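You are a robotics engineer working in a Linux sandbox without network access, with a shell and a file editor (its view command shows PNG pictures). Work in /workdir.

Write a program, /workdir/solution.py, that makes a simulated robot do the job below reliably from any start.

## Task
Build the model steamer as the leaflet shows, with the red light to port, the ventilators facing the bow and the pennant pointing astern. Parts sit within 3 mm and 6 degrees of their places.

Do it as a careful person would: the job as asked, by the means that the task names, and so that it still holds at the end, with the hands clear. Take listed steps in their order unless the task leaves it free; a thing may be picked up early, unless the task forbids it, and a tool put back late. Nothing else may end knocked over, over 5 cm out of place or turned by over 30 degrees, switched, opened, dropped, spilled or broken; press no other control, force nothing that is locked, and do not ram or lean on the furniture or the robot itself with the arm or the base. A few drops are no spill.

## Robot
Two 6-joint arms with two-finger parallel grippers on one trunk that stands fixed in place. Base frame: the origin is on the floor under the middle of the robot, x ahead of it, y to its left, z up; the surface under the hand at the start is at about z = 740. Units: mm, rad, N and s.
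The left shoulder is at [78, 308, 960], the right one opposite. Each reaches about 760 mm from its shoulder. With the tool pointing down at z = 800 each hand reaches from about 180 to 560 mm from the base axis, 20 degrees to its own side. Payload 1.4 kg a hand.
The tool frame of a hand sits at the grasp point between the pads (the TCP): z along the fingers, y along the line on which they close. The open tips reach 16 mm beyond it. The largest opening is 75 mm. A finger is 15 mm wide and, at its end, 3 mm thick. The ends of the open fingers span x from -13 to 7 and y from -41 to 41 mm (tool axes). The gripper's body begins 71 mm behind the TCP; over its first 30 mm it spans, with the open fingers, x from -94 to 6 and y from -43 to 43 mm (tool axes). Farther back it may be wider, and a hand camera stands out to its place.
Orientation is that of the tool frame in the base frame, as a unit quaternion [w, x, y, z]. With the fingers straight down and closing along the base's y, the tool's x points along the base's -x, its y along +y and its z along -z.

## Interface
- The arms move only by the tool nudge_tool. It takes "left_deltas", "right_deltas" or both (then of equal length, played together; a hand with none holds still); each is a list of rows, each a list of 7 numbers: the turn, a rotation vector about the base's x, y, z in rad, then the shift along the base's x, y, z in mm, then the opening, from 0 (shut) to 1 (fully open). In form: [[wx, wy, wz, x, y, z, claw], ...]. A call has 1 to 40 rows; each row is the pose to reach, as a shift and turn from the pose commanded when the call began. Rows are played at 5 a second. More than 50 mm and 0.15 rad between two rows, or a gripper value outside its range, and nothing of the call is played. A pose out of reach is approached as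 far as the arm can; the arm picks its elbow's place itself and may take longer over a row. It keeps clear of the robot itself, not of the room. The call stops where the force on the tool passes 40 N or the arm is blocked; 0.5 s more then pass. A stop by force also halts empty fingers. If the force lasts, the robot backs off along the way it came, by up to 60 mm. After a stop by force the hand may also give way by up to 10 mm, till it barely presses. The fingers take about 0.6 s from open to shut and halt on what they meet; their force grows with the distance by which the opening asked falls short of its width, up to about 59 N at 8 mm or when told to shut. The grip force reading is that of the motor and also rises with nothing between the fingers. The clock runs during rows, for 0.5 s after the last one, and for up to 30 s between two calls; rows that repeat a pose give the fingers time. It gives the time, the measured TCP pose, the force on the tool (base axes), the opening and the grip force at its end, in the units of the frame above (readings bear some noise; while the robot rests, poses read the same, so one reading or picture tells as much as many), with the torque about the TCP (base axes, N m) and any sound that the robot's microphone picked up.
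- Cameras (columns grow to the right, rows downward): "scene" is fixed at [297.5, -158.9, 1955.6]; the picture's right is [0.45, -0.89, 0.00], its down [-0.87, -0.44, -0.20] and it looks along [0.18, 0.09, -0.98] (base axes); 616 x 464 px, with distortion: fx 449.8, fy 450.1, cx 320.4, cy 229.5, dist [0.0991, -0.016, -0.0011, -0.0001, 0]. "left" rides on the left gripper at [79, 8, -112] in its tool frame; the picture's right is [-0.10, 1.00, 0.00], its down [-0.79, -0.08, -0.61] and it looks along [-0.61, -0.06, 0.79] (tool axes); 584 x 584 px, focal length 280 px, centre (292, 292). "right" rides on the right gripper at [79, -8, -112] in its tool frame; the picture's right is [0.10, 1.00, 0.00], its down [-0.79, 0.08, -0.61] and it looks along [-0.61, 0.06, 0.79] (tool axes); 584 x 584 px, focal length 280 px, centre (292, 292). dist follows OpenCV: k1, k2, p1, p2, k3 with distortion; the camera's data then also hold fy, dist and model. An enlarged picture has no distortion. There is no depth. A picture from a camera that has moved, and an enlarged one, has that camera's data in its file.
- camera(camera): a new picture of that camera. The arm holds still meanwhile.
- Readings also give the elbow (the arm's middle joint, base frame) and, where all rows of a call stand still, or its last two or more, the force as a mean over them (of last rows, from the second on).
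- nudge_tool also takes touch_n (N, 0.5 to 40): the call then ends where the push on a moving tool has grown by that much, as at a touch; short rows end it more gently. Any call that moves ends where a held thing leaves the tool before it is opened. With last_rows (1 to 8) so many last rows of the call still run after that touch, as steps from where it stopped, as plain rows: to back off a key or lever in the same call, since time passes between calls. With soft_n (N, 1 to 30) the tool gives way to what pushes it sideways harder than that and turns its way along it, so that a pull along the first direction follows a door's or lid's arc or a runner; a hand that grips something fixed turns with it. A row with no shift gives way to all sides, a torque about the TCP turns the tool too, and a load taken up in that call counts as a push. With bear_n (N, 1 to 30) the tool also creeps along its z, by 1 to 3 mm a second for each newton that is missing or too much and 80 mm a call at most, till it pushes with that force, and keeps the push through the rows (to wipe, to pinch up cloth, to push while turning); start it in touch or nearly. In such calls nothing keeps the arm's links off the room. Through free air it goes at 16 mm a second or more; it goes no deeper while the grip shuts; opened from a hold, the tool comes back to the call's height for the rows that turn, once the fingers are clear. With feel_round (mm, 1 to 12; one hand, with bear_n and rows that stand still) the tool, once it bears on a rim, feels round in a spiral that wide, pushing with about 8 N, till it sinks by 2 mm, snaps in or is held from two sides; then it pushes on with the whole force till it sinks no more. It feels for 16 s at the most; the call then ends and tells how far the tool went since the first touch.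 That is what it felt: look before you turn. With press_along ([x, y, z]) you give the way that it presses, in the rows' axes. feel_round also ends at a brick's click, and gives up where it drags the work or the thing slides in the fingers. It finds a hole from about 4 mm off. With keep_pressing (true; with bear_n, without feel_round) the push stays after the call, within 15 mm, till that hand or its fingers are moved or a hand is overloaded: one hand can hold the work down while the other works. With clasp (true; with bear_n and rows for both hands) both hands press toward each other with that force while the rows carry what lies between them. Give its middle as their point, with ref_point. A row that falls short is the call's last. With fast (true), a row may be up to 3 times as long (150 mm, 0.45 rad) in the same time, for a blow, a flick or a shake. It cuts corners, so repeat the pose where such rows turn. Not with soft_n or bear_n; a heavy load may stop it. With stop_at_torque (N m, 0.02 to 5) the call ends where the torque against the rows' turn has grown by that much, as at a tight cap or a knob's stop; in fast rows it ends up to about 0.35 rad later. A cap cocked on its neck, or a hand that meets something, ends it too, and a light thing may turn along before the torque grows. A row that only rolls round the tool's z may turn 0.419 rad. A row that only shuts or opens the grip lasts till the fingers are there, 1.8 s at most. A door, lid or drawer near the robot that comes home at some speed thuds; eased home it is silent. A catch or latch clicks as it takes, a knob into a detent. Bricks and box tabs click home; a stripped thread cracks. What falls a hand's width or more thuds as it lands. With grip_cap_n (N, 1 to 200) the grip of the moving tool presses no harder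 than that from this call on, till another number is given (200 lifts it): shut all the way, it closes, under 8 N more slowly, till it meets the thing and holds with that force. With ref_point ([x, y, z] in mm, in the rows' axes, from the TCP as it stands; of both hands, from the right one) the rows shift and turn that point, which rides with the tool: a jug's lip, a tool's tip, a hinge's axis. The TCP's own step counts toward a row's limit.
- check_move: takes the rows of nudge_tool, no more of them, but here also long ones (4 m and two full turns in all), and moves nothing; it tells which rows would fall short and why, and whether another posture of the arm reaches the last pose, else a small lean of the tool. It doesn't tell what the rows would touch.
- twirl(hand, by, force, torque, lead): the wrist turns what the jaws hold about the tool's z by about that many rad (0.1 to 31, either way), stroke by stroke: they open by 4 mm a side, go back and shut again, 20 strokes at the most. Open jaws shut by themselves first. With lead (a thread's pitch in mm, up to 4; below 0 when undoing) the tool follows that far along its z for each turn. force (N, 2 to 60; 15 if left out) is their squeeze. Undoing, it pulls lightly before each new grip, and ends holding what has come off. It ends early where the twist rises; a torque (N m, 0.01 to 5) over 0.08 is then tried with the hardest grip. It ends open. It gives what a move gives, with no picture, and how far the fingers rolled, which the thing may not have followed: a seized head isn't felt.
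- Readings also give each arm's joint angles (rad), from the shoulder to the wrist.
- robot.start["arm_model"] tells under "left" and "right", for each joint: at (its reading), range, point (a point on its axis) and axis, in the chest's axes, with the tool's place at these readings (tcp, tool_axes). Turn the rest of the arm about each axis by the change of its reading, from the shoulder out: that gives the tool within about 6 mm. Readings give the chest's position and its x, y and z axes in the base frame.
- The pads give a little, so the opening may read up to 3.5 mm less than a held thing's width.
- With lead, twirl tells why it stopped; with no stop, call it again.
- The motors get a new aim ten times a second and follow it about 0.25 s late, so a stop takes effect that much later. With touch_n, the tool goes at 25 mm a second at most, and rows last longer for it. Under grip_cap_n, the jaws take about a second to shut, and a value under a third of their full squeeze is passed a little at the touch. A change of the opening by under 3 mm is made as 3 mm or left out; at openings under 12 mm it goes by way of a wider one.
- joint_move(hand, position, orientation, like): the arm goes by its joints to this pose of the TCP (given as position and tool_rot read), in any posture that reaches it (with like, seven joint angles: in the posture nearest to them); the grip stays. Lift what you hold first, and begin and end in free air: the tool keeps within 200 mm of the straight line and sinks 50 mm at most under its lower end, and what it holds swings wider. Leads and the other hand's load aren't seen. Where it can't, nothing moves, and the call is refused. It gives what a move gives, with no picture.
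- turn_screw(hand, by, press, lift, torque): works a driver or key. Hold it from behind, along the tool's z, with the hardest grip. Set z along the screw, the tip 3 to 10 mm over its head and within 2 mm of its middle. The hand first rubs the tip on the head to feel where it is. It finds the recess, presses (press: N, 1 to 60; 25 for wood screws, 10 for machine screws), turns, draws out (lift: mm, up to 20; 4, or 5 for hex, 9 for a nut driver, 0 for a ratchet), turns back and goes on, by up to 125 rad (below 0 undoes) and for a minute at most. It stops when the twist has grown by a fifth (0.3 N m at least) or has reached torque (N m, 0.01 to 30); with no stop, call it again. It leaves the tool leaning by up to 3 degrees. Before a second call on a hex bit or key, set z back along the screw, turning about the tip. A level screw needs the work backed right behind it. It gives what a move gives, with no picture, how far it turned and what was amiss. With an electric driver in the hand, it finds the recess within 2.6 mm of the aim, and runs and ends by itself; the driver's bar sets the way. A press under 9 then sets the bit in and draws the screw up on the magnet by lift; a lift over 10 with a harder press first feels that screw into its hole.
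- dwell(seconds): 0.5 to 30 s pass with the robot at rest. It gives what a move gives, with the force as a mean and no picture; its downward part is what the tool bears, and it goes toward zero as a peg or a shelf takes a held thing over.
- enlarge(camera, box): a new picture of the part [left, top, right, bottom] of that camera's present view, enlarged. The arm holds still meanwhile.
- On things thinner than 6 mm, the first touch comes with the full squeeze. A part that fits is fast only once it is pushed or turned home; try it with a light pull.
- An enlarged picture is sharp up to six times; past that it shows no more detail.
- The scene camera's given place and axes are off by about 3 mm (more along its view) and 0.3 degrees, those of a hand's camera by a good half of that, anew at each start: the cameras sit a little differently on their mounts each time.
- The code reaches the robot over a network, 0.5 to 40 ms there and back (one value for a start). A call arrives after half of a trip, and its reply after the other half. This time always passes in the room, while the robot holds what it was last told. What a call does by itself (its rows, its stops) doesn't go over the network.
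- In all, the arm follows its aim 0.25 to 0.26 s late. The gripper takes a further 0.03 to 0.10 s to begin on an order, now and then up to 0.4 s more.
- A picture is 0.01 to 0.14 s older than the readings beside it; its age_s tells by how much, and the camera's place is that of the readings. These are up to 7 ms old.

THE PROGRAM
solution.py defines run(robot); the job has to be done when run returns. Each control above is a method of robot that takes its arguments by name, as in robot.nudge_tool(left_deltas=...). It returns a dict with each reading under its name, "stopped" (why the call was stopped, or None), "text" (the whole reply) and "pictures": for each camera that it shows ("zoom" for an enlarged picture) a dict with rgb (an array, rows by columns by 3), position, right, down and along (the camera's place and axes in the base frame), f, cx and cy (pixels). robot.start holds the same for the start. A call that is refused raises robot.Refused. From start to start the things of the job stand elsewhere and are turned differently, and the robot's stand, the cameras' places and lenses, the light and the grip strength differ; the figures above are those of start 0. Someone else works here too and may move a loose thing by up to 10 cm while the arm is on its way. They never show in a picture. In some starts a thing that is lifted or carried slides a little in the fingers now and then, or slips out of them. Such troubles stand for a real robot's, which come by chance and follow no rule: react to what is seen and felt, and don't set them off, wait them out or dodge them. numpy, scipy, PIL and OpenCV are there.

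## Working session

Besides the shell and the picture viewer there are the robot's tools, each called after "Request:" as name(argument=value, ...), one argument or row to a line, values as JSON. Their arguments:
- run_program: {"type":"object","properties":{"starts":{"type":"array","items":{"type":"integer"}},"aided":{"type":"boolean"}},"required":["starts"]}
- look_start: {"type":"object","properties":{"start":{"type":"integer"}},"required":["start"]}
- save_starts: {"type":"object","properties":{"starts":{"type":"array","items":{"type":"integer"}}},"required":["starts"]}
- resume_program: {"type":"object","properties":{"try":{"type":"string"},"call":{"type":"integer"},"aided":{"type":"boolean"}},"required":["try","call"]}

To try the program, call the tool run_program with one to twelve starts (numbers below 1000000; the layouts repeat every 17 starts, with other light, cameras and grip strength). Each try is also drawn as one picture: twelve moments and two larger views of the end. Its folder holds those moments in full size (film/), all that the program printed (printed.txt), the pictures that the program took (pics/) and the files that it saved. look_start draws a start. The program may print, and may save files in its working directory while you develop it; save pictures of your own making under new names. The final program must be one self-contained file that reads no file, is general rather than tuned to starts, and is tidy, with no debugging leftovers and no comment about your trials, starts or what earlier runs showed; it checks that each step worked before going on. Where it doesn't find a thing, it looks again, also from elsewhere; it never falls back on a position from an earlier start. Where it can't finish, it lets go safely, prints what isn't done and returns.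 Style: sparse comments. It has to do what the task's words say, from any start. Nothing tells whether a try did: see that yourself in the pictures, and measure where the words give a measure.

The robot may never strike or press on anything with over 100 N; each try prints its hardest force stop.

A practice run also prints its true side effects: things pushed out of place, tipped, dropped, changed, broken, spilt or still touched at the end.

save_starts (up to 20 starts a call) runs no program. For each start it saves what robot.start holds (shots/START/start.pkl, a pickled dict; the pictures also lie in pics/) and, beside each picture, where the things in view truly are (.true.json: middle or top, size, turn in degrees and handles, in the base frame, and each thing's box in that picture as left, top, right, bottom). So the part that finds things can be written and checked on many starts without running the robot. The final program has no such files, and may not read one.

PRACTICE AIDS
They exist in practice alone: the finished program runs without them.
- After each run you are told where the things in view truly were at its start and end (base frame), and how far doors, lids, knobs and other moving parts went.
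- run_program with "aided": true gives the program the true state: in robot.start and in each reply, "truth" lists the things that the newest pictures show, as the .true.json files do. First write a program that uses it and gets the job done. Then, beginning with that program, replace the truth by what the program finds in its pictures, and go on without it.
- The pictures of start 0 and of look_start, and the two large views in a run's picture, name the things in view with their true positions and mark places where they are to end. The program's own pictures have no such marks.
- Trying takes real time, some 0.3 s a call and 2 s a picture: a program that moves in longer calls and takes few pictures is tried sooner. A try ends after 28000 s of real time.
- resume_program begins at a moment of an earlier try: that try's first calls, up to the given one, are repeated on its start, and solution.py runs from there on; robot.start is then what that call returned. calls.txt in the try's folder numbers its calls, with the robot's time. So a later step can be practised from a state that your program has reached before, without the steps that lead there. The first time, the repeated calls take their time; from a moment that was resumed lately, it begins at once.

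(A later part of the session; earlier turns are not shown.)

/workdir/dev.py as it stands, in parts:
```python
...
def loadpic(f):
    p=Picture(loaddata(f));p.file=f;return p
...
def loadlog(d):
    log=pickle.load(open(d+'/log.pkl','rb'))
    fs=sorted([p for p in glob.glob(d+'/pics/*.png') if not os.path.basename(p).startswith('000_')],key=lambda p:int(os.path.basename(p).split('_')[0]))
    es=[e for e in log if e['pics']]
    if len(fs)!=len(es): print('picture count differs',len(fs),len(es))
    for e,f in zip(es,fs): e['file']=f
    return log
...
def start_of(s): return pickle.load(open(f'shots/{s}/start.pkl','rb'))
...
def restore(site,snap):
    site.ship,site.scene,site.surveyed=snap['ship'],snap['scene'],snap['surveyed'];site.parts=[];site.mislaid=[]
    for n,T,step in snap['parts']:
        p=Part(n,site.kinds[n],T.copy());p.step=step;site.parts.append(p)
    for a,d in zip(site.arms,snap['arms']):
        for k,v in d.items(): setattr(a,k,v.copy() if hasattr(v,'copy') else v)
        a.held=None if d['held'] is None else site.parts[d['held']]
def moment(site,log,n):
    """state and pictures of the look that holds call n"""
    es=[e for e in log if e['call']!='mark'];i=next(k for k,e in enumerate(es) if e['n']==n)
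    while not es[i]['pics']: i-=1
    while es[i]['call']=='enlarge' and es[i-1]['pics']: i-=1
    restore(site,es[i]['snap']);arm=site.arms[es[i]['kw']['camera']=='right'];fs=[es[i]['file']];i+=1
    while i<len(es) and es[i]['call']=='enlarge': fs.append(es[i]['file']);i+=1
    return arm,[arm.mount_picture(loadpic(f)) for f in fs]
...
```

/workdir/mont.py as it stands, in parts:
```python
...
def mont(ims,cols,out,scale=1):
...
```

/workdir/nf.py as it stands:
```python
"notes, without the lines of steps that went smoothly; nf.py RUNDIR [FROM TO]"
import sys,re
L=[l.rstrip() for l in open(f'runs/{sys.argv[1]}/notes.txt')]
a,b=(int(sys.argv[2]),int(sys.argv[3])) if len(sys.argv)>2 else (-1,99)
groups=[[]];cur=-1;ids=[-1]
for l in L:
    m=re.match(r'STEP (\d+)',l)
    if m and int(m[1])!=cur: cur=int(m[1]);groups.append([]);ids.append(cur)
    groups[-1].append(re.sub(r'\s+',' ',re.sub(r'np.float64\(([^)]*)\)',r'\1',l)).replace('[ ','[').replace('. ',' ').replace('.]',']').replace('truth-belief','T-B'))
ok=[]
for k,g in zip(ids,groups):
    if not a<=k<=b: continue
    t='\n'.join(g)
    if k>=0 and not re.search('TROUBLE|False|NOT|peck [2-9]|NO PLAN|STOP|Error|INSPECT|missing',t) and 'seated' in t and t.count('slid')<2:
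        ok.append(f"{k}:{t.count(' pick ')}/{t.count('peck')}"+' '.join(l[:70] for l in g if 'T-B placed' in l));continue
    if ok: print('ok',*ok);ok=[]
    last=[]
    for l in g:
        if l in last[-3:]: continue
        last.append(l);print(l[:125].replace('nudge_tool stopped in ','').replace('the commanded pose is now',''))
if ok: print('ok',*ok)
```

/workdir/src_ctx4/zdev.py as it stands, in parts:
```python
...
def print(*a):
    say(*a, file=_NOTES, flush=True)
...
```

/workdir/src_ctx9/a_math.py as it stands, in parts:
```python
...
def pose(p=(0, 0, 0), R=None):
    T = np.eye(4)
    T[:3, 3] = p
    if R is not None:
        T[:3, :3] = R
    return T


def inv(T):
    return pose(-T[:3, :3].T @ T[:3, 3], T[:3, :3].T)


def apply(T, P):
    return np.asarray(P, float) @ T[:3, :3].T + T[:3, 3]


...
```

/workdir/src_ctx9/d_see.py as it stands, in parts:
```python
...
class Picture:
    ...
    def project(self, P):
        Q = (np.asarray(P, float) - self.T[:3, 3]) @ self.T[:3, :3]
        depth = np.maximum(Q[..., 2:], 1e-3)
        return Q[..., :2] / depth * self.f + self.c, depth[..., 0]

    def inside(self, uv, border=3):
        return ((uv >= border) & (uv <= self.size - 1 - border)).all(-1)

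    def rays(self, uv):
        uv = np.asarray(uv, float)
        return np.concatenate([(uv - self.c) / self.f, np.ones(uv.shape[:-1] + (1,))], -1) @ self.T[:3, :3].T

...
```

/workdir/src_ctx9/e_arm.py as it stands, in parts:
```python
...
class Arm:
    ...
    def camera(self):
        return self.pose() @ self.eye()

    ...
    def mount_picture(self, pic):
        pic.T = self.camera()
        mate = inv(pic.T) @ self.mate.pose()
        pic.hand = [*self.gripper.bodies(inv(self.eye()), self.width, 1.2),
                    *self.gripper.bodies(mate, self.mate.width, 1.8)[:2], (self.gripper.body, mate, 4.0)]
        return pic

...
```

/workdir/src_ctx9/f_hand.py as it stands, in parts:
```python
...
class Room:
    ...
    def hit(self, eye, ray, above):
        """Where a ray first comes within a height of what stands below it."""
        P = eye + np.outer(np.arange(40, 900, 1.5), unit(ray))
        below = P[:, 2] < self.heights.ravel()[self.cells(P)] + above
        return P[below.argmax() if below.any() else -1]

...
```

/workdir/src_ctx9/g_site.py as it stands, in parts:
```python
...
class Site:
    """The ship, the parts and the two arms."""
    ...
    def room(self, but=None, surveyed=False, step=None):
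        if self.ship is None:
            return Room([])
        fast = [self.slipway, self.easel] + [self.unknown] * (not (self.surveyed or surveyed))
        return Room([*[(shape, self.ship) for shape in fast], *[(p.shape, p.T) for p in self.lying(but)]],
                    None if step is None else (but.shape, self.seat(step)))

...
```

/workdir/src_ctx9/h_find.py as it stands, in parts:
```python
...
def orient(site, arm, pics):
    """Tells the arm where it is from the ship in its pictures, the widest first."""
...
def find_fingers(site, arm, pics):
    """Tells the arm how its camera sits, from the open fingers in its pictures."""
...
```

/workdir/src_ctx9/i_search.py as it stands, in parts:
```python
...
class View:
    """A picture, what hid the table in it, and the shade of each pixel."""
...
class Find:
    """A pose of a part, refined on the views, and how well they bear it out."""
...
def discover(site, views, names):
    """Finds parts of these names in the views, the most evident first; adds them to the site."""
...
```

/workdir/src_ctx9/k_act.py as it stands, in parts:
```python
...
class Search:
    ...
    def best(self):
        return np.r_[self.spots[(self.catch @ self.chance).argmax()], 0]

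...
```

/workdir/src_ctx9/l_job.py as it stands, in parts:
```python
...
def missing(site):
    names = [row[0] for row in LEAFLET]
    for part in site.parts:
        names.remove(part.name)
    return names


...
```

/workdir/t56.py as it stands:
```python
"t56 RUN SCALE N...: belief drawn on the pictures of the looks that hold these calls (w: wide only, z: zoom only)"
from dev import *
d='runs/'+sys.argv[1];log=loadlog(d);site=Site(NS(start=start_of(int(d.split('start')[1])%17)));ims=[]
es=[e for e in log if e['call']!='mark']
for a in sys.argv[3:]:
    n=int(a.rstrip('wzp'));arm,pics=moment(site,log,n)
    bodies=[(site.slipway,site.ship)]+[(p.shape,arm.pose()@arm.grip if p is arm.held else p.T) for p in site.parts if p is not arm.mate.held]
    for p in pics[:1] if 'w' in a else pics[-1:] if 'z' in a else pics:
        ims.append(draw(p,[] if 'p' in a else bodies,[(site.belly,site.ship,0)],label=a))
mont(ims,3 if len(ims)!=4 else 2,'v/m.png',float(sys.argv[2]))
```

```bash
cd /workdir && export OMP_NUM_THREADS=1 OPENBLAS_NUM_THREADS=1 && python3 nf.py 018_start33 17 17 | head -70; python3 nf.py 018_start18 17 17 | head -30; python3 nf.py 018_start27 17 17 | head -30; cat t65.py
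```

```text
STEP 17 n 662 pick flagstaff r w6 t1>0 ln0 e132/138 fr20/18 c15 ->[230 -240 0]t0
STEP 17 n 671 hold flagstaff r w6 t1>1 ln-0 e138/138 fr14/14 c0 ->[230 -240 0]t0
 peck 0 n2 lead 20 land [0.3 -0.4] rot [-0.4 -1.1 0.4] h 26 -> [-1.7 -0.1 12 ]
 in drop 0.0 h -0.9 seen [0.5 0.4 -0.4 -2.6 0.9 -0.8]
STEP 17 n 688 pick flagstaff l w6 t66>66 ln0 e55/72 fr20/20 c10
 T-B lying flagstaff [-2.3 -1.2 -1.9] dyaw 7 tilt 3/2 at [211 -242 39]
STEP 17 n 699 hold flagstaff l w6 t63>64 ln0 e41/98 fr0/20 c14 ->[-208 -0 69]t0
 peck 0 n5 lead 16 land [-0.2 0.1] rot [-2.4 -1.5 -0.4] h 22 -> [-0.8 0.8 5.4]
 in drop 0.0 h -6.0 seen [0.1 0.2 -1 -0.1 1.6 -6.7]
STEP 17 n 719 pick flagstaff l w6 t36>36 ln0 e78/62 fr20/20 c3
 refit False 0.46 300
TROUBLE 722 the flagstaff is not where it was
look_around: missing ['flagstaff']
survey: missing ['flagstaff', 'lamp']
survey: missing ['flagstaff']
 seated lifeboat sup 0.81 n 242 v2 [0.5 0.2 0.7 0.1 -0.1 0.2]
 seated lifeboat sup 0.72 n 469 v2 [0.4 0.4 -0.2 0.1 0.4 0.1]
 seated hatch cover sup 0.72 n 395 v2 [-0.3 1 0.4 0.1 0.4 0.1]
 seated stern cabin sup 0.83 n 318 v2 [-0.1 0.3 0 -0.1 0.2 -0.2]
 seated mainmast sup 0.71 n 355 v2 [-0.1 -0.1 -1.1 0.1 -0 -0.1]
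 seated funnel sup 0.88 n 522 v2 [0.1 -0.1 -0.2 -0.2 0 0.3]
 seated ventilator sup 0.81 n 294 v2 [0.1 -0.3 -1.9 0.3 -0 0.2]
 seated ventilator sup 0.76 n 338 v2 [0.1 0.2 -1 0.1 0 0.4]
 seated red light sup 0.84 n 229 v2 [-0.1 0.2 -1.5 0.1 -0.4 0.1]
 seated green light sup 0.92 n 357 v2 [-0 0.1 0.1 -0.4 -0.2 0.2]
 seated binnacle sup 0.72 n 239 v2 [-0.2 0.2 -1.1 0 0 0.3]
 seated capstan sup 0.88 n 173 v2 [-0.1 -0.3 0.7 -0.1 0 0 ]
 seated hatch cover sup 0.87 n 409 v2 [0.1 -0.3 0 0.5 0.2 -0.3]
STEP 17 n 616 pick flagstaff r w6 t5>6 ln0 e130/138 fr20/20 c11 ->[230 -240 0]t0
STEP 17 n 625 hold flagstaff r w6 t6>6 ln-0 e138/138 fr19/19 c0 ->[230 -240 0]t0
 peck 0 n2 lead 20 land [0.1 0.1] rot [-0.3 -1.1 -0.3] h 27 -> [-3 -1 10.4]
 in drop 0.0 h 0.0 seen [-0 0.1 -0.1 -2.5 -1.2 -0.2]
STEP 17 n 642 pick flagstaff l w6 t48>48 ln0 e66/59 fr20/20 c6
 changed [9.69 3.23 5.11 2.43 -11.74 -0.62]
STEP 17 n 646 pick flagstaff r w6 t10>0 ln0 e126/131 fr13/18 c14 ->[230 -240 0]t0
 changed [-11.1 -16.97 -3.74 2.69 20.25 -0.35]
STEP 17 n 650 pick flagstaff l w6 t55>48 ln0 e85/59 fr20/20 c7
 changed [-0.51 17.2 18.11 8.64 -17.99 21.93]
STEP 17 n 653 pick flagstaff l w6 t47>48 ln0 e61/59 fr20/20 c6
 refit False 0.11 344
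TROUBLE 656 the flagstaff is not where it was
look_around: missing []
STEP 17 n 662 pick flagstaff l w6 t60>48 ln0 e91/58 fr20/20 c10
 changed [13.42 16.11 19.29 40.53 -78.64 -23.88]
STEP 17 n 666 pick flagstaff r w6 t60>60 ln0 e135/52 fr15/3 c16
 refit False 0.28 223
TROUBLE 669 the flagstaff is not where it was
look_around: missing []
STEP 17 n 675 pick flagstaff l w6 t56>48 ln0 e85/58 fr20/20 c10
 refit False 0.24 344
TROUBLE 678 the flagstaff is not where it was
look_around: missing []
STEP 17 n 684 pick flagstaff l w6 t59>48 ln0 e88/58 fr20/20 c13
 refit False 0.21 354
TROUBLE 687 the flagstaff is not where it was
look_around: missing []
STEP 17 n 693 pick flagstaff l w6 t49>42 ln0 e78/51 fr20/20 c16
 refit False 0.15 336
STEP 17 n 662 pick flagstaff r w6 t1>0 ln0 e133/126 fr14/18 c13 ->[230 -240 0]t0
STEP 17 n 671 hold flagstaff r w6 t0>0 ln0 e126/126 fr17/17 c0 ->[230 -240 0]t0
 peck 0 n1 lead 20 land [-0 0.1] rot [0 -0.8 -0.5] h 27 -> [-2.9 -2.2 9.8]
 in drop 0.0 h -0.5 seen [0.3 -0.4 0.6 -2.2 -0.6 0.2]
STEP 17 n 688 pick flagstaff l w6 t48>48 ln0 e85/53 fr20/20 c8
 refit False 0.39 293
TROUBLE 691 the flagstaff is not where it was
look_around: missing []
STEP 17 n 697 pick flagstaff l w6 t57>48 ln0 e102/53 fr20/20 c12
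 changed [3.24 81.19 -111.72 66.05 -109.36 -71.26]
STEP 17 n 701 pick flagstaff r w6 t34>90 ln0 e95/53 fr12/20 c11
 refit False 0.05 308
TROUBLE 704 the flagstaff is not where it was
look_around: missing []
STEP 17 n 710 pick flagstaff l w6 t55>48 ln0 e98/53 fr20/20 c12
 refit False 0.16 351
TROUBLE 713 the flagstaff is not where it was
look_around: missing []
STEP 17 n 719 pick flagstaff l w6 t58>48 ln0 e103/53 fr20/20 c15
 refit False 0.19 350
TROUBLE 722 the flagstaff is not where it was
look_around: missing ['flagstaff']
survey: missing ['flagstaff']
 lost? 0.49 4 0.49
 seated lifeboat sup 0.81 n 248 v2 [0.3 0.3 0.1 0.1 -0 0.2]
 seated lifeboat sup 0.70 n 510 v2 [0.2 0.6 0.1 -0.1 0.3 0.3]
 seated hatch cover sup 0.80 n 432 v2 [0.2 0.8 -0 -0.3 0 -0 ]
 seated stern cabin sup 0.74 n 445 v2 [0.1 0.5 0.7 0.3 -0.2 -0.2]
 seated mainmast sup 0.77 n 357 v2 [0.1 0.1 5.3 0.4 0.2 -2.2]
 seated funnel sup 0.86 n 476 v2 [-0.1 -0.3 -0.5 -0.2 0 0 ]
"refines a model's numbers on the benchmark close-ups: t65 NAME"
from dev import *
site=Site(NS(start=start_of(0)));name=sys.argv[1]
def vent(r,h,zc,r0,x0,r1,x1,r2,x2,r3,x3,rd,xd):
    A=pose((0,0,zc),ry(math.pi/2))
    return [(rod(r,0,h),'yellow'),(apply(A,lathe([(r0,x0),(r1,x1),(r2,x2),(r3,x3)],n=16)),'yellow'),(apply(A,rod(rd,x3-.2,xd,n=16)),'red')]
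def light(r,hb,r1,h1,r2,h2): return [(rod(r,0,hb),'brass'),(lathe([(r1,hb),(r1,h1),(r2,h2)]),'green')]
def binn(r,h,r1,h1,r2,h2,r3,h3): return [(lathe([(r,0),(r,h),(r1,h1),(r2,h2),(r3,h3)]),'brass')]
def caps(r,h,r1,h1,r2,r3,h3,h4): return [(lathe([(r,0),(r,h),(r1,h1)]),'blue'),(rod(r2,3,h3),'blue'),(rod(r3,h3,h4),'blue')]
def fun(r,a,b,c,d,e):
    bands=(0,a,b,c,d,e);return [(rod(r,a,b),'dark') for a,b in zip(bands,bands[1:])]
B={'ventilator':(vent,[6.3,31.2,35,3,-7.1,7,-3,9,4,9,8,7.9,8.35]),'light':(light,[6.45,3,6.45,14.9,3.05,19]),'binnacle':(binn,[7.45,12.8,7,15.6,5.8,18,3.5,20]),
   'capstan':(caps,[9,3.3,6,9,6.5,11,14,18.9]),'funnel':(fun,[12.9,35.7,41,50.7,56,67.9])}
build,par=B[name];par=np.array(par,float);C=[]
for c in cases('017*'):
    if not c['ok'] or c['run'].endswith('t0') or c['what']=='held': continue
    for t in c['truth']:
        if name not in t['name'] or t['tilt']>1 or name not in str(c['marks'].get('refit',{}).get('name',c['pick'] and c['pick']['name'])): continue
        arm,pics=bench(site,c);k=site.kinds[t['name']];R=rz(t['yaw']);T=pose(t['centre']-R@k.shape.centre,R);uv,d=pics[1].project(t['centre'])
        if not pics[1].inside(uv,120): continue
        bl=site.blockers(arm,[min([p for p in site.parts if p.name==t['name']],key=lambda p:norm(p.middle()-t['centre']))])
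        f=align(pics[1:],[(k.shape,T)],t['centre'],spread(.7,1),bl,3,trust=600)
        if f.support>.5 and f.count>100: C.append((pics[1],T,t['centre'],bl,motion(f.move,t['centre'])))
def score(shape): return np.mean([align([p],[(shape,T)],c,spread(.5,.8),bl,.4,x,3000,trust=400).support for p,T,c,bl,x in C])
print(name,len(C),'old',round(score(site.kinds[t if (t:=name) in site.kinds else 'green light'].shape),3))
best=score(Shape(build(*par),.4));print(round(best,3))
for step in (.4,.15,.06):
    for i in range(len(par)):
        for s in (1,-1):
            moved=False
            for _ in range(5):
                q=par.copy();q[i]+=s*step;v=score(Shape(build(*q),.4))
                if v>best+.0015: best,par,moved=v,q,True
                else: break
            if moved: break
print(name,round(best,3),par.round(2))
```

```bash
cd /workdir && export OMP_NUM_THREADS=1 OPENBLAS_NUM_THREADS=1 && cat > t70.py <<'E'
import pickle,glob,sys
for d in sorted(glob.glob('runs/018_*')):
    log=pickle.load(open(d+'/log.pkl','rb'));last={}
    for e in log:
        for t in (e.get('r') or {}).get('truth') or []:
            if any(k in t['name'] for k in sys.argv[1:]):
                key=(tuple(round(v/2) for v in t['centre']),round(t['tilt']/2))
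                if last.get(t['name'])!=key:
                    last[t['name']]=key
                    print(d[9:],e['n'],t['name'],t['centre'],t['size'],t['yaw'],t['tilt'],t.get('foot_top_z'))
E
python3 t70.py flag | head -50; python3 t70.py look barrel lamp | head; python3 t70.py mainm | head -12
```

```text
start21 19 flagstaff [340.0, -327.0, 790.0] [39.0, 6.0, 80.0] 90.0 1 [749.0, 830.0]
start21 194 flagstaff [340.0, -328.0, 790.0] [39.0, 6.0, 80.0] 90.0 2 [749.0, 830.0]
start33 33 flagstaff [290.0, -477.0, 790.0] [39.0, 6.0, 80.0] 90.0 1 [749.0, 830.0]
start33 76 flagstaff [290.0, -478.0, 790.0] [39.0, 6.0, 80.0] 90.0 2 [749.0, 830.0]
start33 307 flagstaff [290.0, -478.0, 789.0] [39.0, 6.0, 80.0] 90.0 2 [749.0, 830.0]
start33 690 flagstaff [288.0, -341.0, 789.0] [39.0, 6.0, 80.0] -90.0 3 [748.0, 830.0]
start33 697 flagstaff [288.0, -341.0, 827.0] [39.0, 6.0, 80.0] -89.0 3 [786.0, 868.0]
start33 700 flagstaff [521.0, 95.0, 894.0] [39.0, 6.0, 80.0] -63.0 3 [853.0, 935.0]
start21 19 lookout barrel [293.0, 306.0, 748.0] [18.0, 18.0, 16.0] 103.0 90 [737.0, 760.0]
start33 33 lookout barrel [479.0, 290.0, 748.0] [18.0, 18.0, 16.0] 145.0 0 [740.0, 756.0]
start18 1030 mainmast [580.0, 118.0, 885.0] [10.0, 10.0, 145.0] 25.0 0 [813.0, 958.0]
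start21 5 mainmast [340.0, -260.0, 822.0] [10.0, 10.0, 145.0] -90.0 0 [750.0, 895.0]
start27 33 mainmast [340.0, -260.0, 822.0] [10.0, 10.0, 145.0] -90.0 0 [750.0, 895.0]
start27 690 mainmast [580.0, 168.0, 885.0] [10.0, 10.0, 145.0] -90.0 0 [813.0, 958.0]
start33 33 mainmast [290.0, -410.0, 822.0] [10.0, 10.0, 145.0] -90.0 0 [750.0, 895.0]
start33 640 mainmast [290.0, -411.0, 823.0] [10.0, 10.0, 145.0] -86.0 0 [750.0, 896.0]
start33 641 mainmast [292.0, -411.0, 867.0] [10.0, 10.0, 145.0] -86.0 1 [795.0, 940.0]
start33 644 mainmast [532.0, 16.0, 930.0] [10.0, 10.0, 145.0] 36.0 1 [857.0, 1002.0]
start33 647 mainmast [532.0, 18.0, 914.0] [10.0, 10.0, 145.0] 36.0 2 [842.0, 987.0]
start33 652 mainmast [535.0, 19.0, 915.0] [10.0, 10.0, 145.0] 36.0 1 [843.0, 988.0]
start33 653 mainmast [534.0, 19.0, 916.0] [10.0, 10.0, 145.0] 36.0 1 [844.0, 989.0]
start33 654 mainmast [533.0, 19.0, 891.0] [10.0, 10.0, 145.0] 36.0 3 [819.0, 964.0]
```

```bash
cd /workdir && export OMP_NUM_THREADS=1 OPENBLAS_NUM_THREADS=1 && python3 t56.py 018_start27 0.8 691 700z 645z 2>&1 | tail -3
```

```text
(no output)
```

View /workdir/v/m.png

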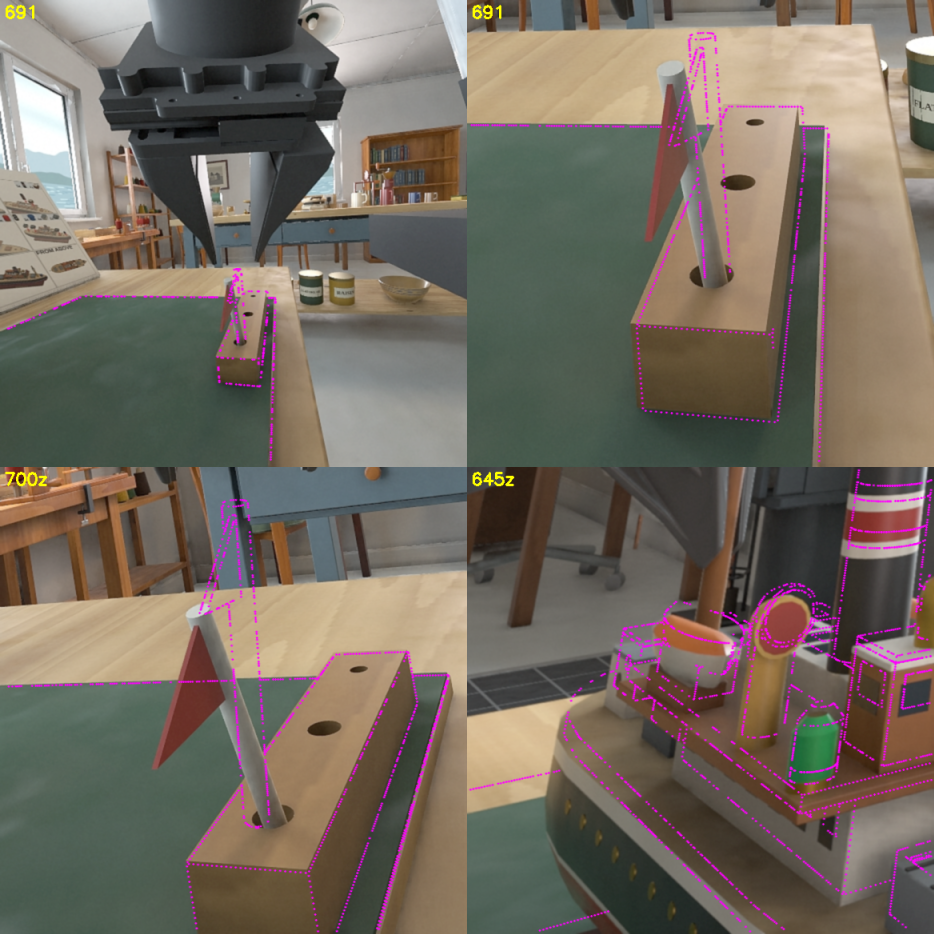

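```bash
cd /workdir && export OMP_NUM_THREADS=1 OPENBLAS_NUM_THREADS=1 && cat > t71.py <<'E'
"best close views of a part by name in runs: t71 NAME RUN..."
from dev import *
name=sys.argv[1];ims=[]
for r in sys.argv[2:]:
    d='runs/'+r;log=loadlog(d);best=[]
    P=None
    for e in log:
        if e.get('snap'):
            c=[T for n,T,s in e['snap']['parts'] if n==name]
            if c and P is None: P=apply(c[0],(0,0,8))
    if P is None: continue
    for e in log:
        if e.get('file') and e['kw']['camera']!='scene':
            j=json.load(open(e['file'].replace('.png','.json')));a=e['snap']['arms'][e['kw']['camera']=='right']
            site=globals().setdefault('S',None) or Site(NS(start=start_of(0)));S=site
            if e['snap']['ship'] is None: continue
            restore(site,e['snap']);arm=site.arms[e['kw']['camera']=='right'];C=arm.camera();Q=apply(inv(C),P)
            if Q[2]<30: continue
            uv=Q[:2]/Q[2]*j['f']+(j['cx'],j['cy'])
            if (uv>30).all() and (uv<554).all(): best.append((j['f']/Q[2],e['file'],uv,e['n']))
    for s,f,uv,n in sorted(best,key=lambda b:-b[0])[:3]:
        im=cv2.imread(f);h=int(28*s);im=cv2.getRectSubPix(im,(2*h,2*h),tuple(uv));im=cv2.resize(im,(300,300),interpolation=cv2.INTER_CUBIC)[::-1,::-1].copy()
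        cv2.putText(im,f'{r[9:]} {n} {s:.1f}',(5,22),0,.6,(0,255,255),2);ims.append(im)
mont(ims,6,'v/m.png',0.7)
E
python3 t71.py lamp 018_start21 018_start27 018_start17 018_start33 016_start4 016_start10; grep -h -B3 "left the fingers\|leaves the\|left the tool" runs/01[678]*/notes.txt | grep -v "^--" | cut -c1-150 | head -60
```

```text
STEP 0 n 61 pick saloon l w59 t49>49 ln12 e112/56 fr12/20 c12
   truth-belief lying saloon [-0.5 -2.8 -0.1] dyaw 0 tilt 0/0 at [-296. -143.   14.]
STEP 0 n 71 hold saloon l w58 t55>55 ln9 e55/55 fr9/9 c9
   STOP 72 nudge_tool stopped in row 5 (left hand): the held thing left the tool; the commanded pose is now the measured one
TROUBLE 72 the arm stopped short: stopped in row 5 (left hand): the held thing left the tool; the commanded pose is now the measured one
STEP 0 n 73 hold saloon l w21 t55>55 ln9 e55/55 fr9/9 c9
TROUBLE 75 the part has left the fingers
  peck 0 n1 F2.5 s1.6 lead 10 land [-0.4  0.3] rot [-0.3 -0.7  0.6] h 20 -> [ 0.9  1.1 10.7]
   truth-belief hover ventilator [ 2.6 -1.   0.1] dyaw -11 tilt 13/4 at [ 22.  38. 152.]
  peck 1 n6 F1.5 s0.0 lead 10 land [ 0.2 -0.7] rot [-0.7 -0.3  0.5] h 13 -> [ 0.7 -0.7  5.1]
   STOP 351 nudge_tool stopped in row 10 (right hand): the held thing left the tool; the commanded pose is now the measured one
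TROUBLE 351 the arm stopped short: stopped in row 10 (right hand): the held thing left the tool; the commanded pose is now the measured one
fingers right 0.8 [ 0.12 -0.25  0.64]
survey: missing []
STEP 0 n 44 pick saloon l w61 t33>35 ln-18 e123/65 fr13/20 c9
   STOP 55 nudge_tool stopped in row 6 (left hand): the held thing left the tool; the commanded pose is now the measured one
TROUBLE 55 the arm stopped short: stopped in row 6 (left hand): the held thing left the tool; the commanded pose is now the measured one
STEP 0 n 56 hold saloon l w21 t35>35 ln-18 e65/65 fr12/12 c1
TROUBLE 58 the part has left the fingers
look_around: missing ['saloon']
survey: missing []
STEP 0 n 127 pick saloon l w60 t30>30 ln-18 e113/62 fr6/20 c12
   STOP 134 nudge_tool stopped in row 5 (left hand): the held thing left the tool; the commanded pose is now the measured one
TROUBLE 134 the arm stopped short: stopped in row 5 (left hand): the held thing left the tool; the commanded pose is now the measured one
STEP 0 n 135 hold saloon l w19 t30>30 ln-18 e62/62 fr20/20 c2
TROUBLE 137 the part has left the fingers
STEP 0 n 207 hold saloon r w57 t50>50 ln-10 e51/51 fr20/20 c10
  slid [ 2.86 50.84 -3.95 41.14 -2.87 -7.94]
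STEP 0 n 210 hold saloon r w57 t50>11 ln2 e39/74 fr0/20 c16 ->[  74. -195.   75.]t90
   STOP 212 nudge_tool stopped in row 5 (right hand): the held thing left the tool; the commanded pose is now the measured one
TROUBLE 212 the arm stopped short: stopped in row 5 (right hand): the held thing left the tool; the commanded pose is now the measured one
survey: missing []
STEP 0 n 45 pick saloon r w59 t55>55 ln-12 e66/61 fr17/20 c10
STEP 0 n 54 hold saloon r w58 t54>54 ln-10 e56/56 fr20/20 c8
   STOP 55 nudge_tool stopped in row 6 (right hand): the held thing left the tool; the commanded pose is now the measured one
TROUBLE 55 the arm stopped short: stopped in row 6 (right hand): the held thing left the tool; the commanded pose is now the measured one
  in drop 0.0 h 0.7 seen [ 0.4  0.6  0.1 -0.5 -0.4  1.3]
  seated funnel sup 0.84 n 497 v2 [ 0.3  0.1  1.7 -0.4 -0.   0.2]
STEP 4 n 197 pick lifeboat l w20 t56>55 ln32 e83/53 fr12/6 c26
   STOP 203 nudge_tool stopped in row 1 (left hand): the held thing left the tool; the commanded pose is now the measured one
TROUBLE 203 the arm stopped short: stopped in row 1 (left hand): the held thing left the tool; the commanded pose is now the measured one
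STEP 4 n 203 pick lifeboat l w20 t36>36 ln-32 e80/47 fr10/4 c28
  changed [ 29.92  71.11   0.98  32.19 -14.57  -7.46]
STEP 4 n 207 pick lifeboat l w20 t46>47 ln32 e87/49 fr19/4 c28
   STOP 215 nudge_tool stopped in row 4 (left hand): the held thing left the tool; the commanded pose is now the measured one
TROUBLE 215 the arm stopped short: stopped in row 4 (left hand): the held thing left the tool; the commanded pose is now the measured oneTraceback (most recent call last):
  File "/workdir/t71.py", line 5, in <module>
    d='runs/'+r;log=loadlog(d);best=[]
                    ~~~~~~~^^^
  File "/workdir/dev.py", line 27, in loadlog
    log=pickle.load(open(d+'/log.pkl','rb'))
                    ~~~~^^^^^^^^^^^^^^^^^^^
FileNotFoundError: [Errno 2] No such file or directory: 'runs/016_start4/log.pkl'
```

View /workdir/v/m.png

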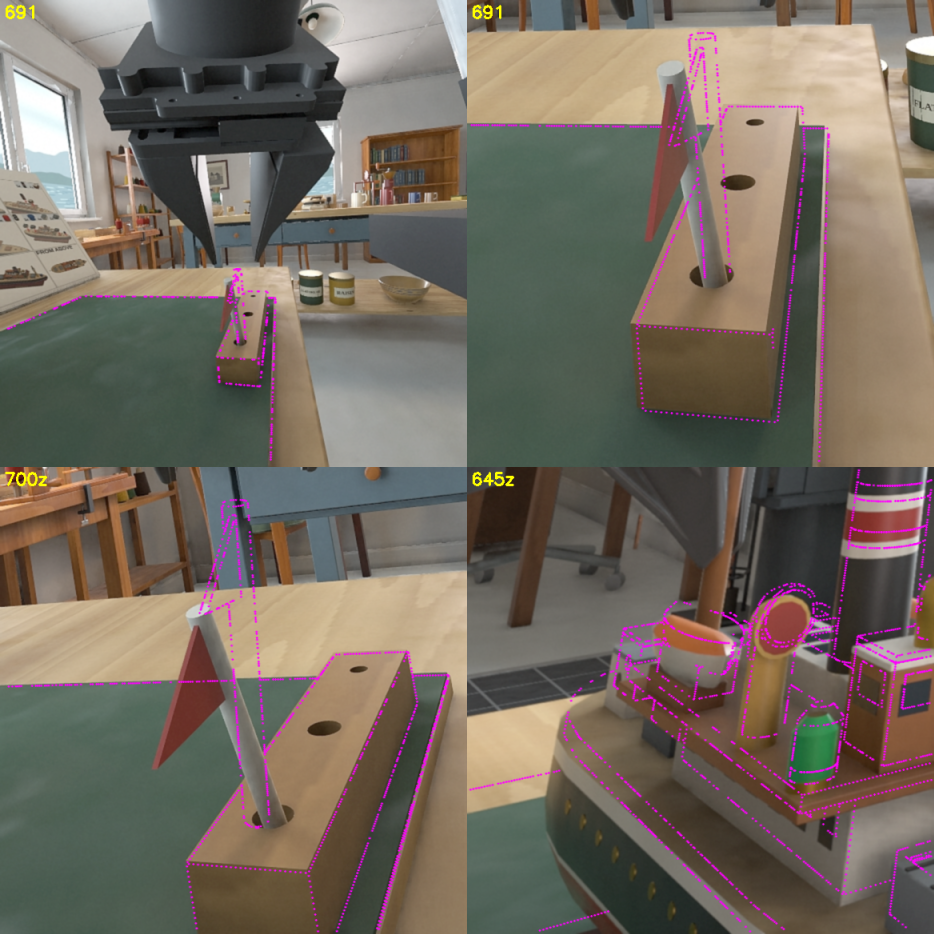

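```bash
cd /workdir && export OMP_NUM_THREADS=1 OPENBLAS_NUM_THREADS=1 && python3 t71.py lamp 018_start21 018_start27 018_start17 018_start33
```

```text
(no output)
```

View /workdir/v/m.png

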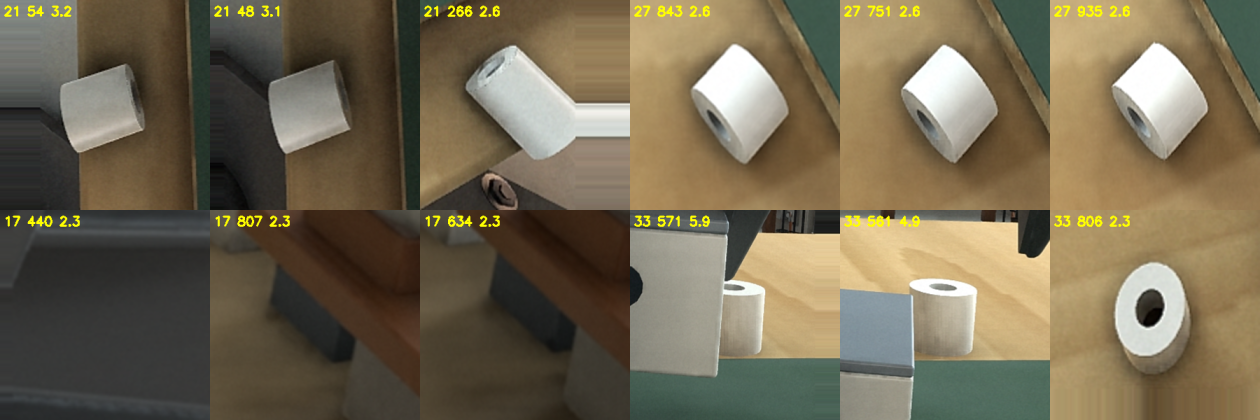

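```bash
cd /workdir && export OMP_NUM_THREADS=1 OPENBLAS_NUM_THREADS=1 && cat t31.py; cat > t72.py <<'E'
"crops of a base-frame point in the pictures of calls A..B: t72 RUN A B x y z half"
from dev import *
d='runs/'+sys.argv[1];log=loadlog(d);A,B=map(int,sys.argv[2:4]);P=np.array(sys.argv[4:7],float);half=float(sys.argv[7]);ims=[];site=Site(NS(start=start_of(0)))
for e in log:
    if e.get('file') and A<=e['n']<=B and e['snap']['ship'] is not None:
        restore(site,e['snap']);pic=loadpic(e['file'])
        if e['kw']['camera']=='scene': pic.T=site.scene@pic.T
        else: pic.T=site.arms[e['kw']['camera']=='right'].camera()
        uv,dep=pic.project(P)
        if dep>30 and pic.inside(uv):
            h=int(half*pic.f/dep);im=cv2.getRectSubPix(cv2.imread(e['file']),(2*h,2*h),tuple(uv));im=cv2.resize(im,(300,300),interpolation=cv2.INTER_CUBIC)[::-1,::-1].copy()
            cv2.putText(im,f"{e['n']} {e['kw']['camera']} {pic.f/dep:.1f}",(5,22),0,.6,(0,255,255),2);ims.append(im)
mont(ims[:12],6,'v/m.png',0.7)
E
python3 t72.py 018_start21 0 300 747 427 774 90; python3 -c "
import pickle
for t in pickle.load(open('truth.pkl','rb'))[4]: print(t['name'],t['centre'],t['tilt'],end='; ')"
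```

```text
from dev import *
site=Site(NS(start=start_of(0)))
for n,k in site.kinds.items(): print(n,len(k.rests),len(k.rim),end='; ')
print()
for s in map(int,sys.argv[1:]):
    V,truth=load_views(site,s);site.parts=[];t=time.time()
    views=[View(site,p) for v in V if v['hand'] for p in v['pics']]
    t1=time.time()-t
    left=discover(site,views,[l[0] for l in LEAFLET])
    print('START',s,'missing',left,'%.0f+%.0fs'%(t1,time.time()-t-t1))
    for p in site.parts:
        f=p.find;c=[q for q in truth if q.name==p.name];msg=''
        if c:
            q=min(c,key=lambda q:norm(q.centre-p.middle()));d=p.middle()-q.centre;dy=0 if p.kind.round else wrap((yaw_of(p.T)-yaw_of(q.T))*len(p.kind.same))/len(p.kind.same)/DEG
            dt=tilt_of(p.T)/DEG-q.tilt
            msg=f'{d} yaw {dy:.0f} tilt {tilt_of(p.T)/DEG:.0f}/{q.tilt}'+(' <<<<' if norm(d)>4 or abs(dy)>8 or abs(dt)>8 else '')
        else: msg=f'{p.middle()} tilt {tilt_of(p.T)/DEG:.0f}'
        if len(sys.argv)<4 or '<<' in msg or f.colour<.3 or f.support<.5: print(f'  {p.name:12s} col {f.colour:.2f} sup {f.support:.2f} sc {f.score:6.0f} ',msg)
    mont([draw(v['pics'][0],[(p.shape,p.T) for p in site.parts],[*v['hands'],(site.belly,site.ship,0)]) for v in V if v['hand'] and v['k']%4<3],3,'v/a.png')
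long saloon [360.0, 305.0, 764.0] 0; boat deck [450.0, -322.0, 768.0] 0; wheelhouse [504.0, 503.0, 759.0] 0; stern cabin [440.0, 261.0, 761.0] 0; funnel [747.0, 427.0, 774.0] 0; brass binnacle [429.0, 301.0, 760.0] 0; capstan [560.0, 300.0, 759.0] 0; red side light [402.0, -150.0, 759.0] 0; cowl ventilator [562.0, -233.0, 772.0] 0; lifeboat [336.0, 158.0, 761.0] 0; hatch cover [459.0, -59.0, 758.0] 0; green side light [549.0, -431.0, 749.0] 0; cowl ventilator [556.0, -338.0, 772.0] 0; lifeboat [391.0, 153.0, 761.0] 0; hatch cover [361.0, 20.0, 758.0] 0; foremast [340.0, -210.0, 826.0] 0; mainmast [340.0, -260.0, 822.0] 0; lookout barrel [293.0, 306.0, 748.0] 90; 
```

View /workdir/v/m.png

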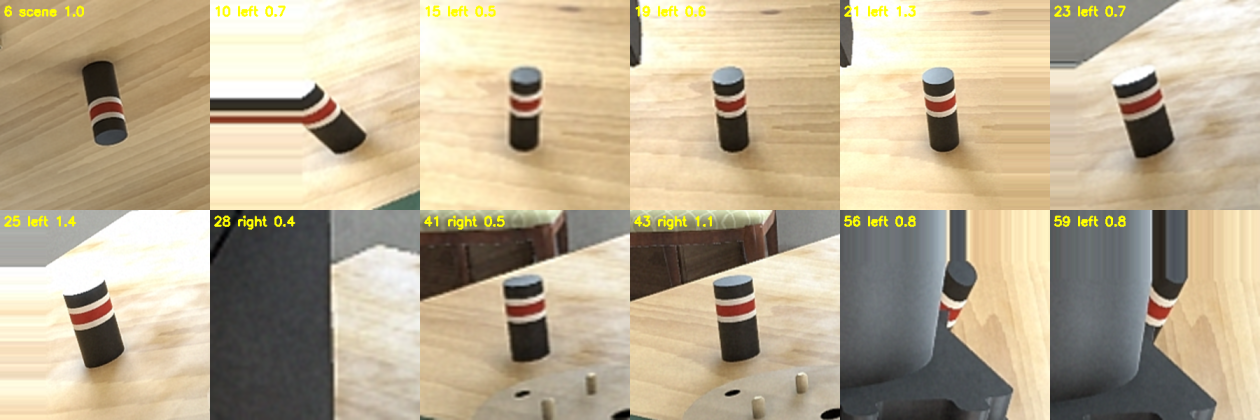

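```bash
cd /workdir && export OMP_NUM_THREADS=1 OPENBLAS_NUM_THREADS=1 && cat >> dev.py <<'E'

def replay_pics(site,run,A,B,log=None):
    "the oriented pictures of calls A..B, as survey and look_around had them; leaves the site as at the last one"
    log=log or loadlog('runs/'+run);es=[e for e in log if e['call']!='mark'];out=[];f=f'/tmp/rp_{run}_{A}_{B}.pkl'
    cache=pickle.load(open(f,'rb')) if os.path.exists(f) else {}
    heads=[e for e in es if A<=e['n']<=B and e['call']=='camera']
    for e in heads:
        if e['kw']['camera']=='scene':
            zs=[x for x in es if e['n']<x['n']<=e['n']+3];nxt=next(x for x in es if x['n']>e['n']+3 and x['pics'])
            for z in zs:
                p=loadpic(z['file']);p.T=nxt['snap']['scene']@p.T;p.n=z['n'];out.append(p)
            continue
        arm,pics=moment(site,log,e['n'])
        if len(pics)>3:
            find_fingers(site,arm,[pics[0],pics[3]]) if e['n'] not in cache else 0;pics=pics[:3]
        if e['n'] not in cache:
            for p in pics: arm.mount_picture(p)
            orient(site,arm,pics);cache[e['n']]=(arm.error.copy(),arm.oriented)
        arm.error=cache[e['n']][0].copy()
        for k,p in enumerate(pics): arm.mount_picture(p);p.n=e['n']+k;out.append(p)
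    pickle.dump(cache,open(f,'wb'));return out
E
cat > t73.py <<'E'
from dev import *
site=Site(NS(start=start_of(4)))
pics=replay_pics(site,'018_start21',1,44)
site.parts=[];views=[View(site,p) for p in pics];ground=site.room(surveyed=True)
left=discover(site,views,missing(site));print(left)
for name in left:
    kind=site.kinds[name]
    seeds=[(s*v.scale**.15,v,uv) for v in views for s,uv in v.seeds(kind)]
    for s,v,uv in sorted(seeds,key=lambda s:-s[0])[:14]:
        ray=v.pic.rays(uv);pl=ground.hit(v.pic.T[:3,3],ray,min(kind.shape.centre[2],20));print(name,round(s,2),v.pic.n,uv,pl)
f=Find(site,views,'funnel',pose((747,427,740)));print(f.sure,f.colour,f.support,f.score)
E
python3 t73.py
```

```text
fingers left 0.86 [ 1.28 -1.09 -0.64]
fingers right 0.79 [-1.74  0.41  0.74]
['funnel', 'binnacle']
funnel 0.89 7 [143 312] [445.86 325.81 810.26]
funnel 0.86 6 [410 170] [456.84 328.45 819.61]
funnel 0.83 7 [ 26 169] [535.38 346.65 902.26]
funnel 0.83 7 [247 286] [398.75 268.1  822.86]
funnel 0.83 8 [  0 448] [398.01 260.93 830.41]
funnel 0.8 6 [500 160] [401.78 269.86 823.92]
funnel 0.8 7 [91 91] [521.38 294.17 948.3 ]
funnel 0.75 6 [400   0] [510.91 279.37 952.75]
funnel 0.75 6 [330  80] [531.37 349.26 893.2 ]
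funnel 0.67 23 [537 150] [741.35 421.42 759.59]
funnel 0.66 43 [468 468] [756.28 442.81 759.54]
funnel 0.65 41 [513 231] [747.55 431.14 759.54]
funnel 0.64 8 [240 208] [327.68 124.87 959.33]
funnel 0.63 12 [576 480] [743.58 431.43 759.7 ]
binnacle 0.83 12 [342 162] [424.01 303.27 759.58]
binnacle 0.77 16 [402 333] [424.86 304.51 759.36]
binnacle 0.73 10 [452  81] [425.22 304.6  758.82]
binnacle 0.69 15 [213 166] [424.56 304.76 759.17]
binnacle 0.58 30 [354 567] [425.57 304.68 759.55]
binnacle 0.47 28 [457 284] [426.37 306.57 759.84]
binnacle 0.28 12 [99  0] [308.96 223.16 749.21]
binnacle 0.26 19 [315 206] [729.45 429.52 749.66]
binnacle 0.25 23 [545 136] [725.85 423.91 749.55]
binnacle 0.24 10 [328   0] [308.51 222.18 749.09]
binnacle 0.23 15 [273 316] [726.93 428.21 749.57]
binnacle 0.22 15 [224  46] [309.92 312.9  748.99]
True 0.39351933767880837 0.855645558161727 7451.640930085721
```

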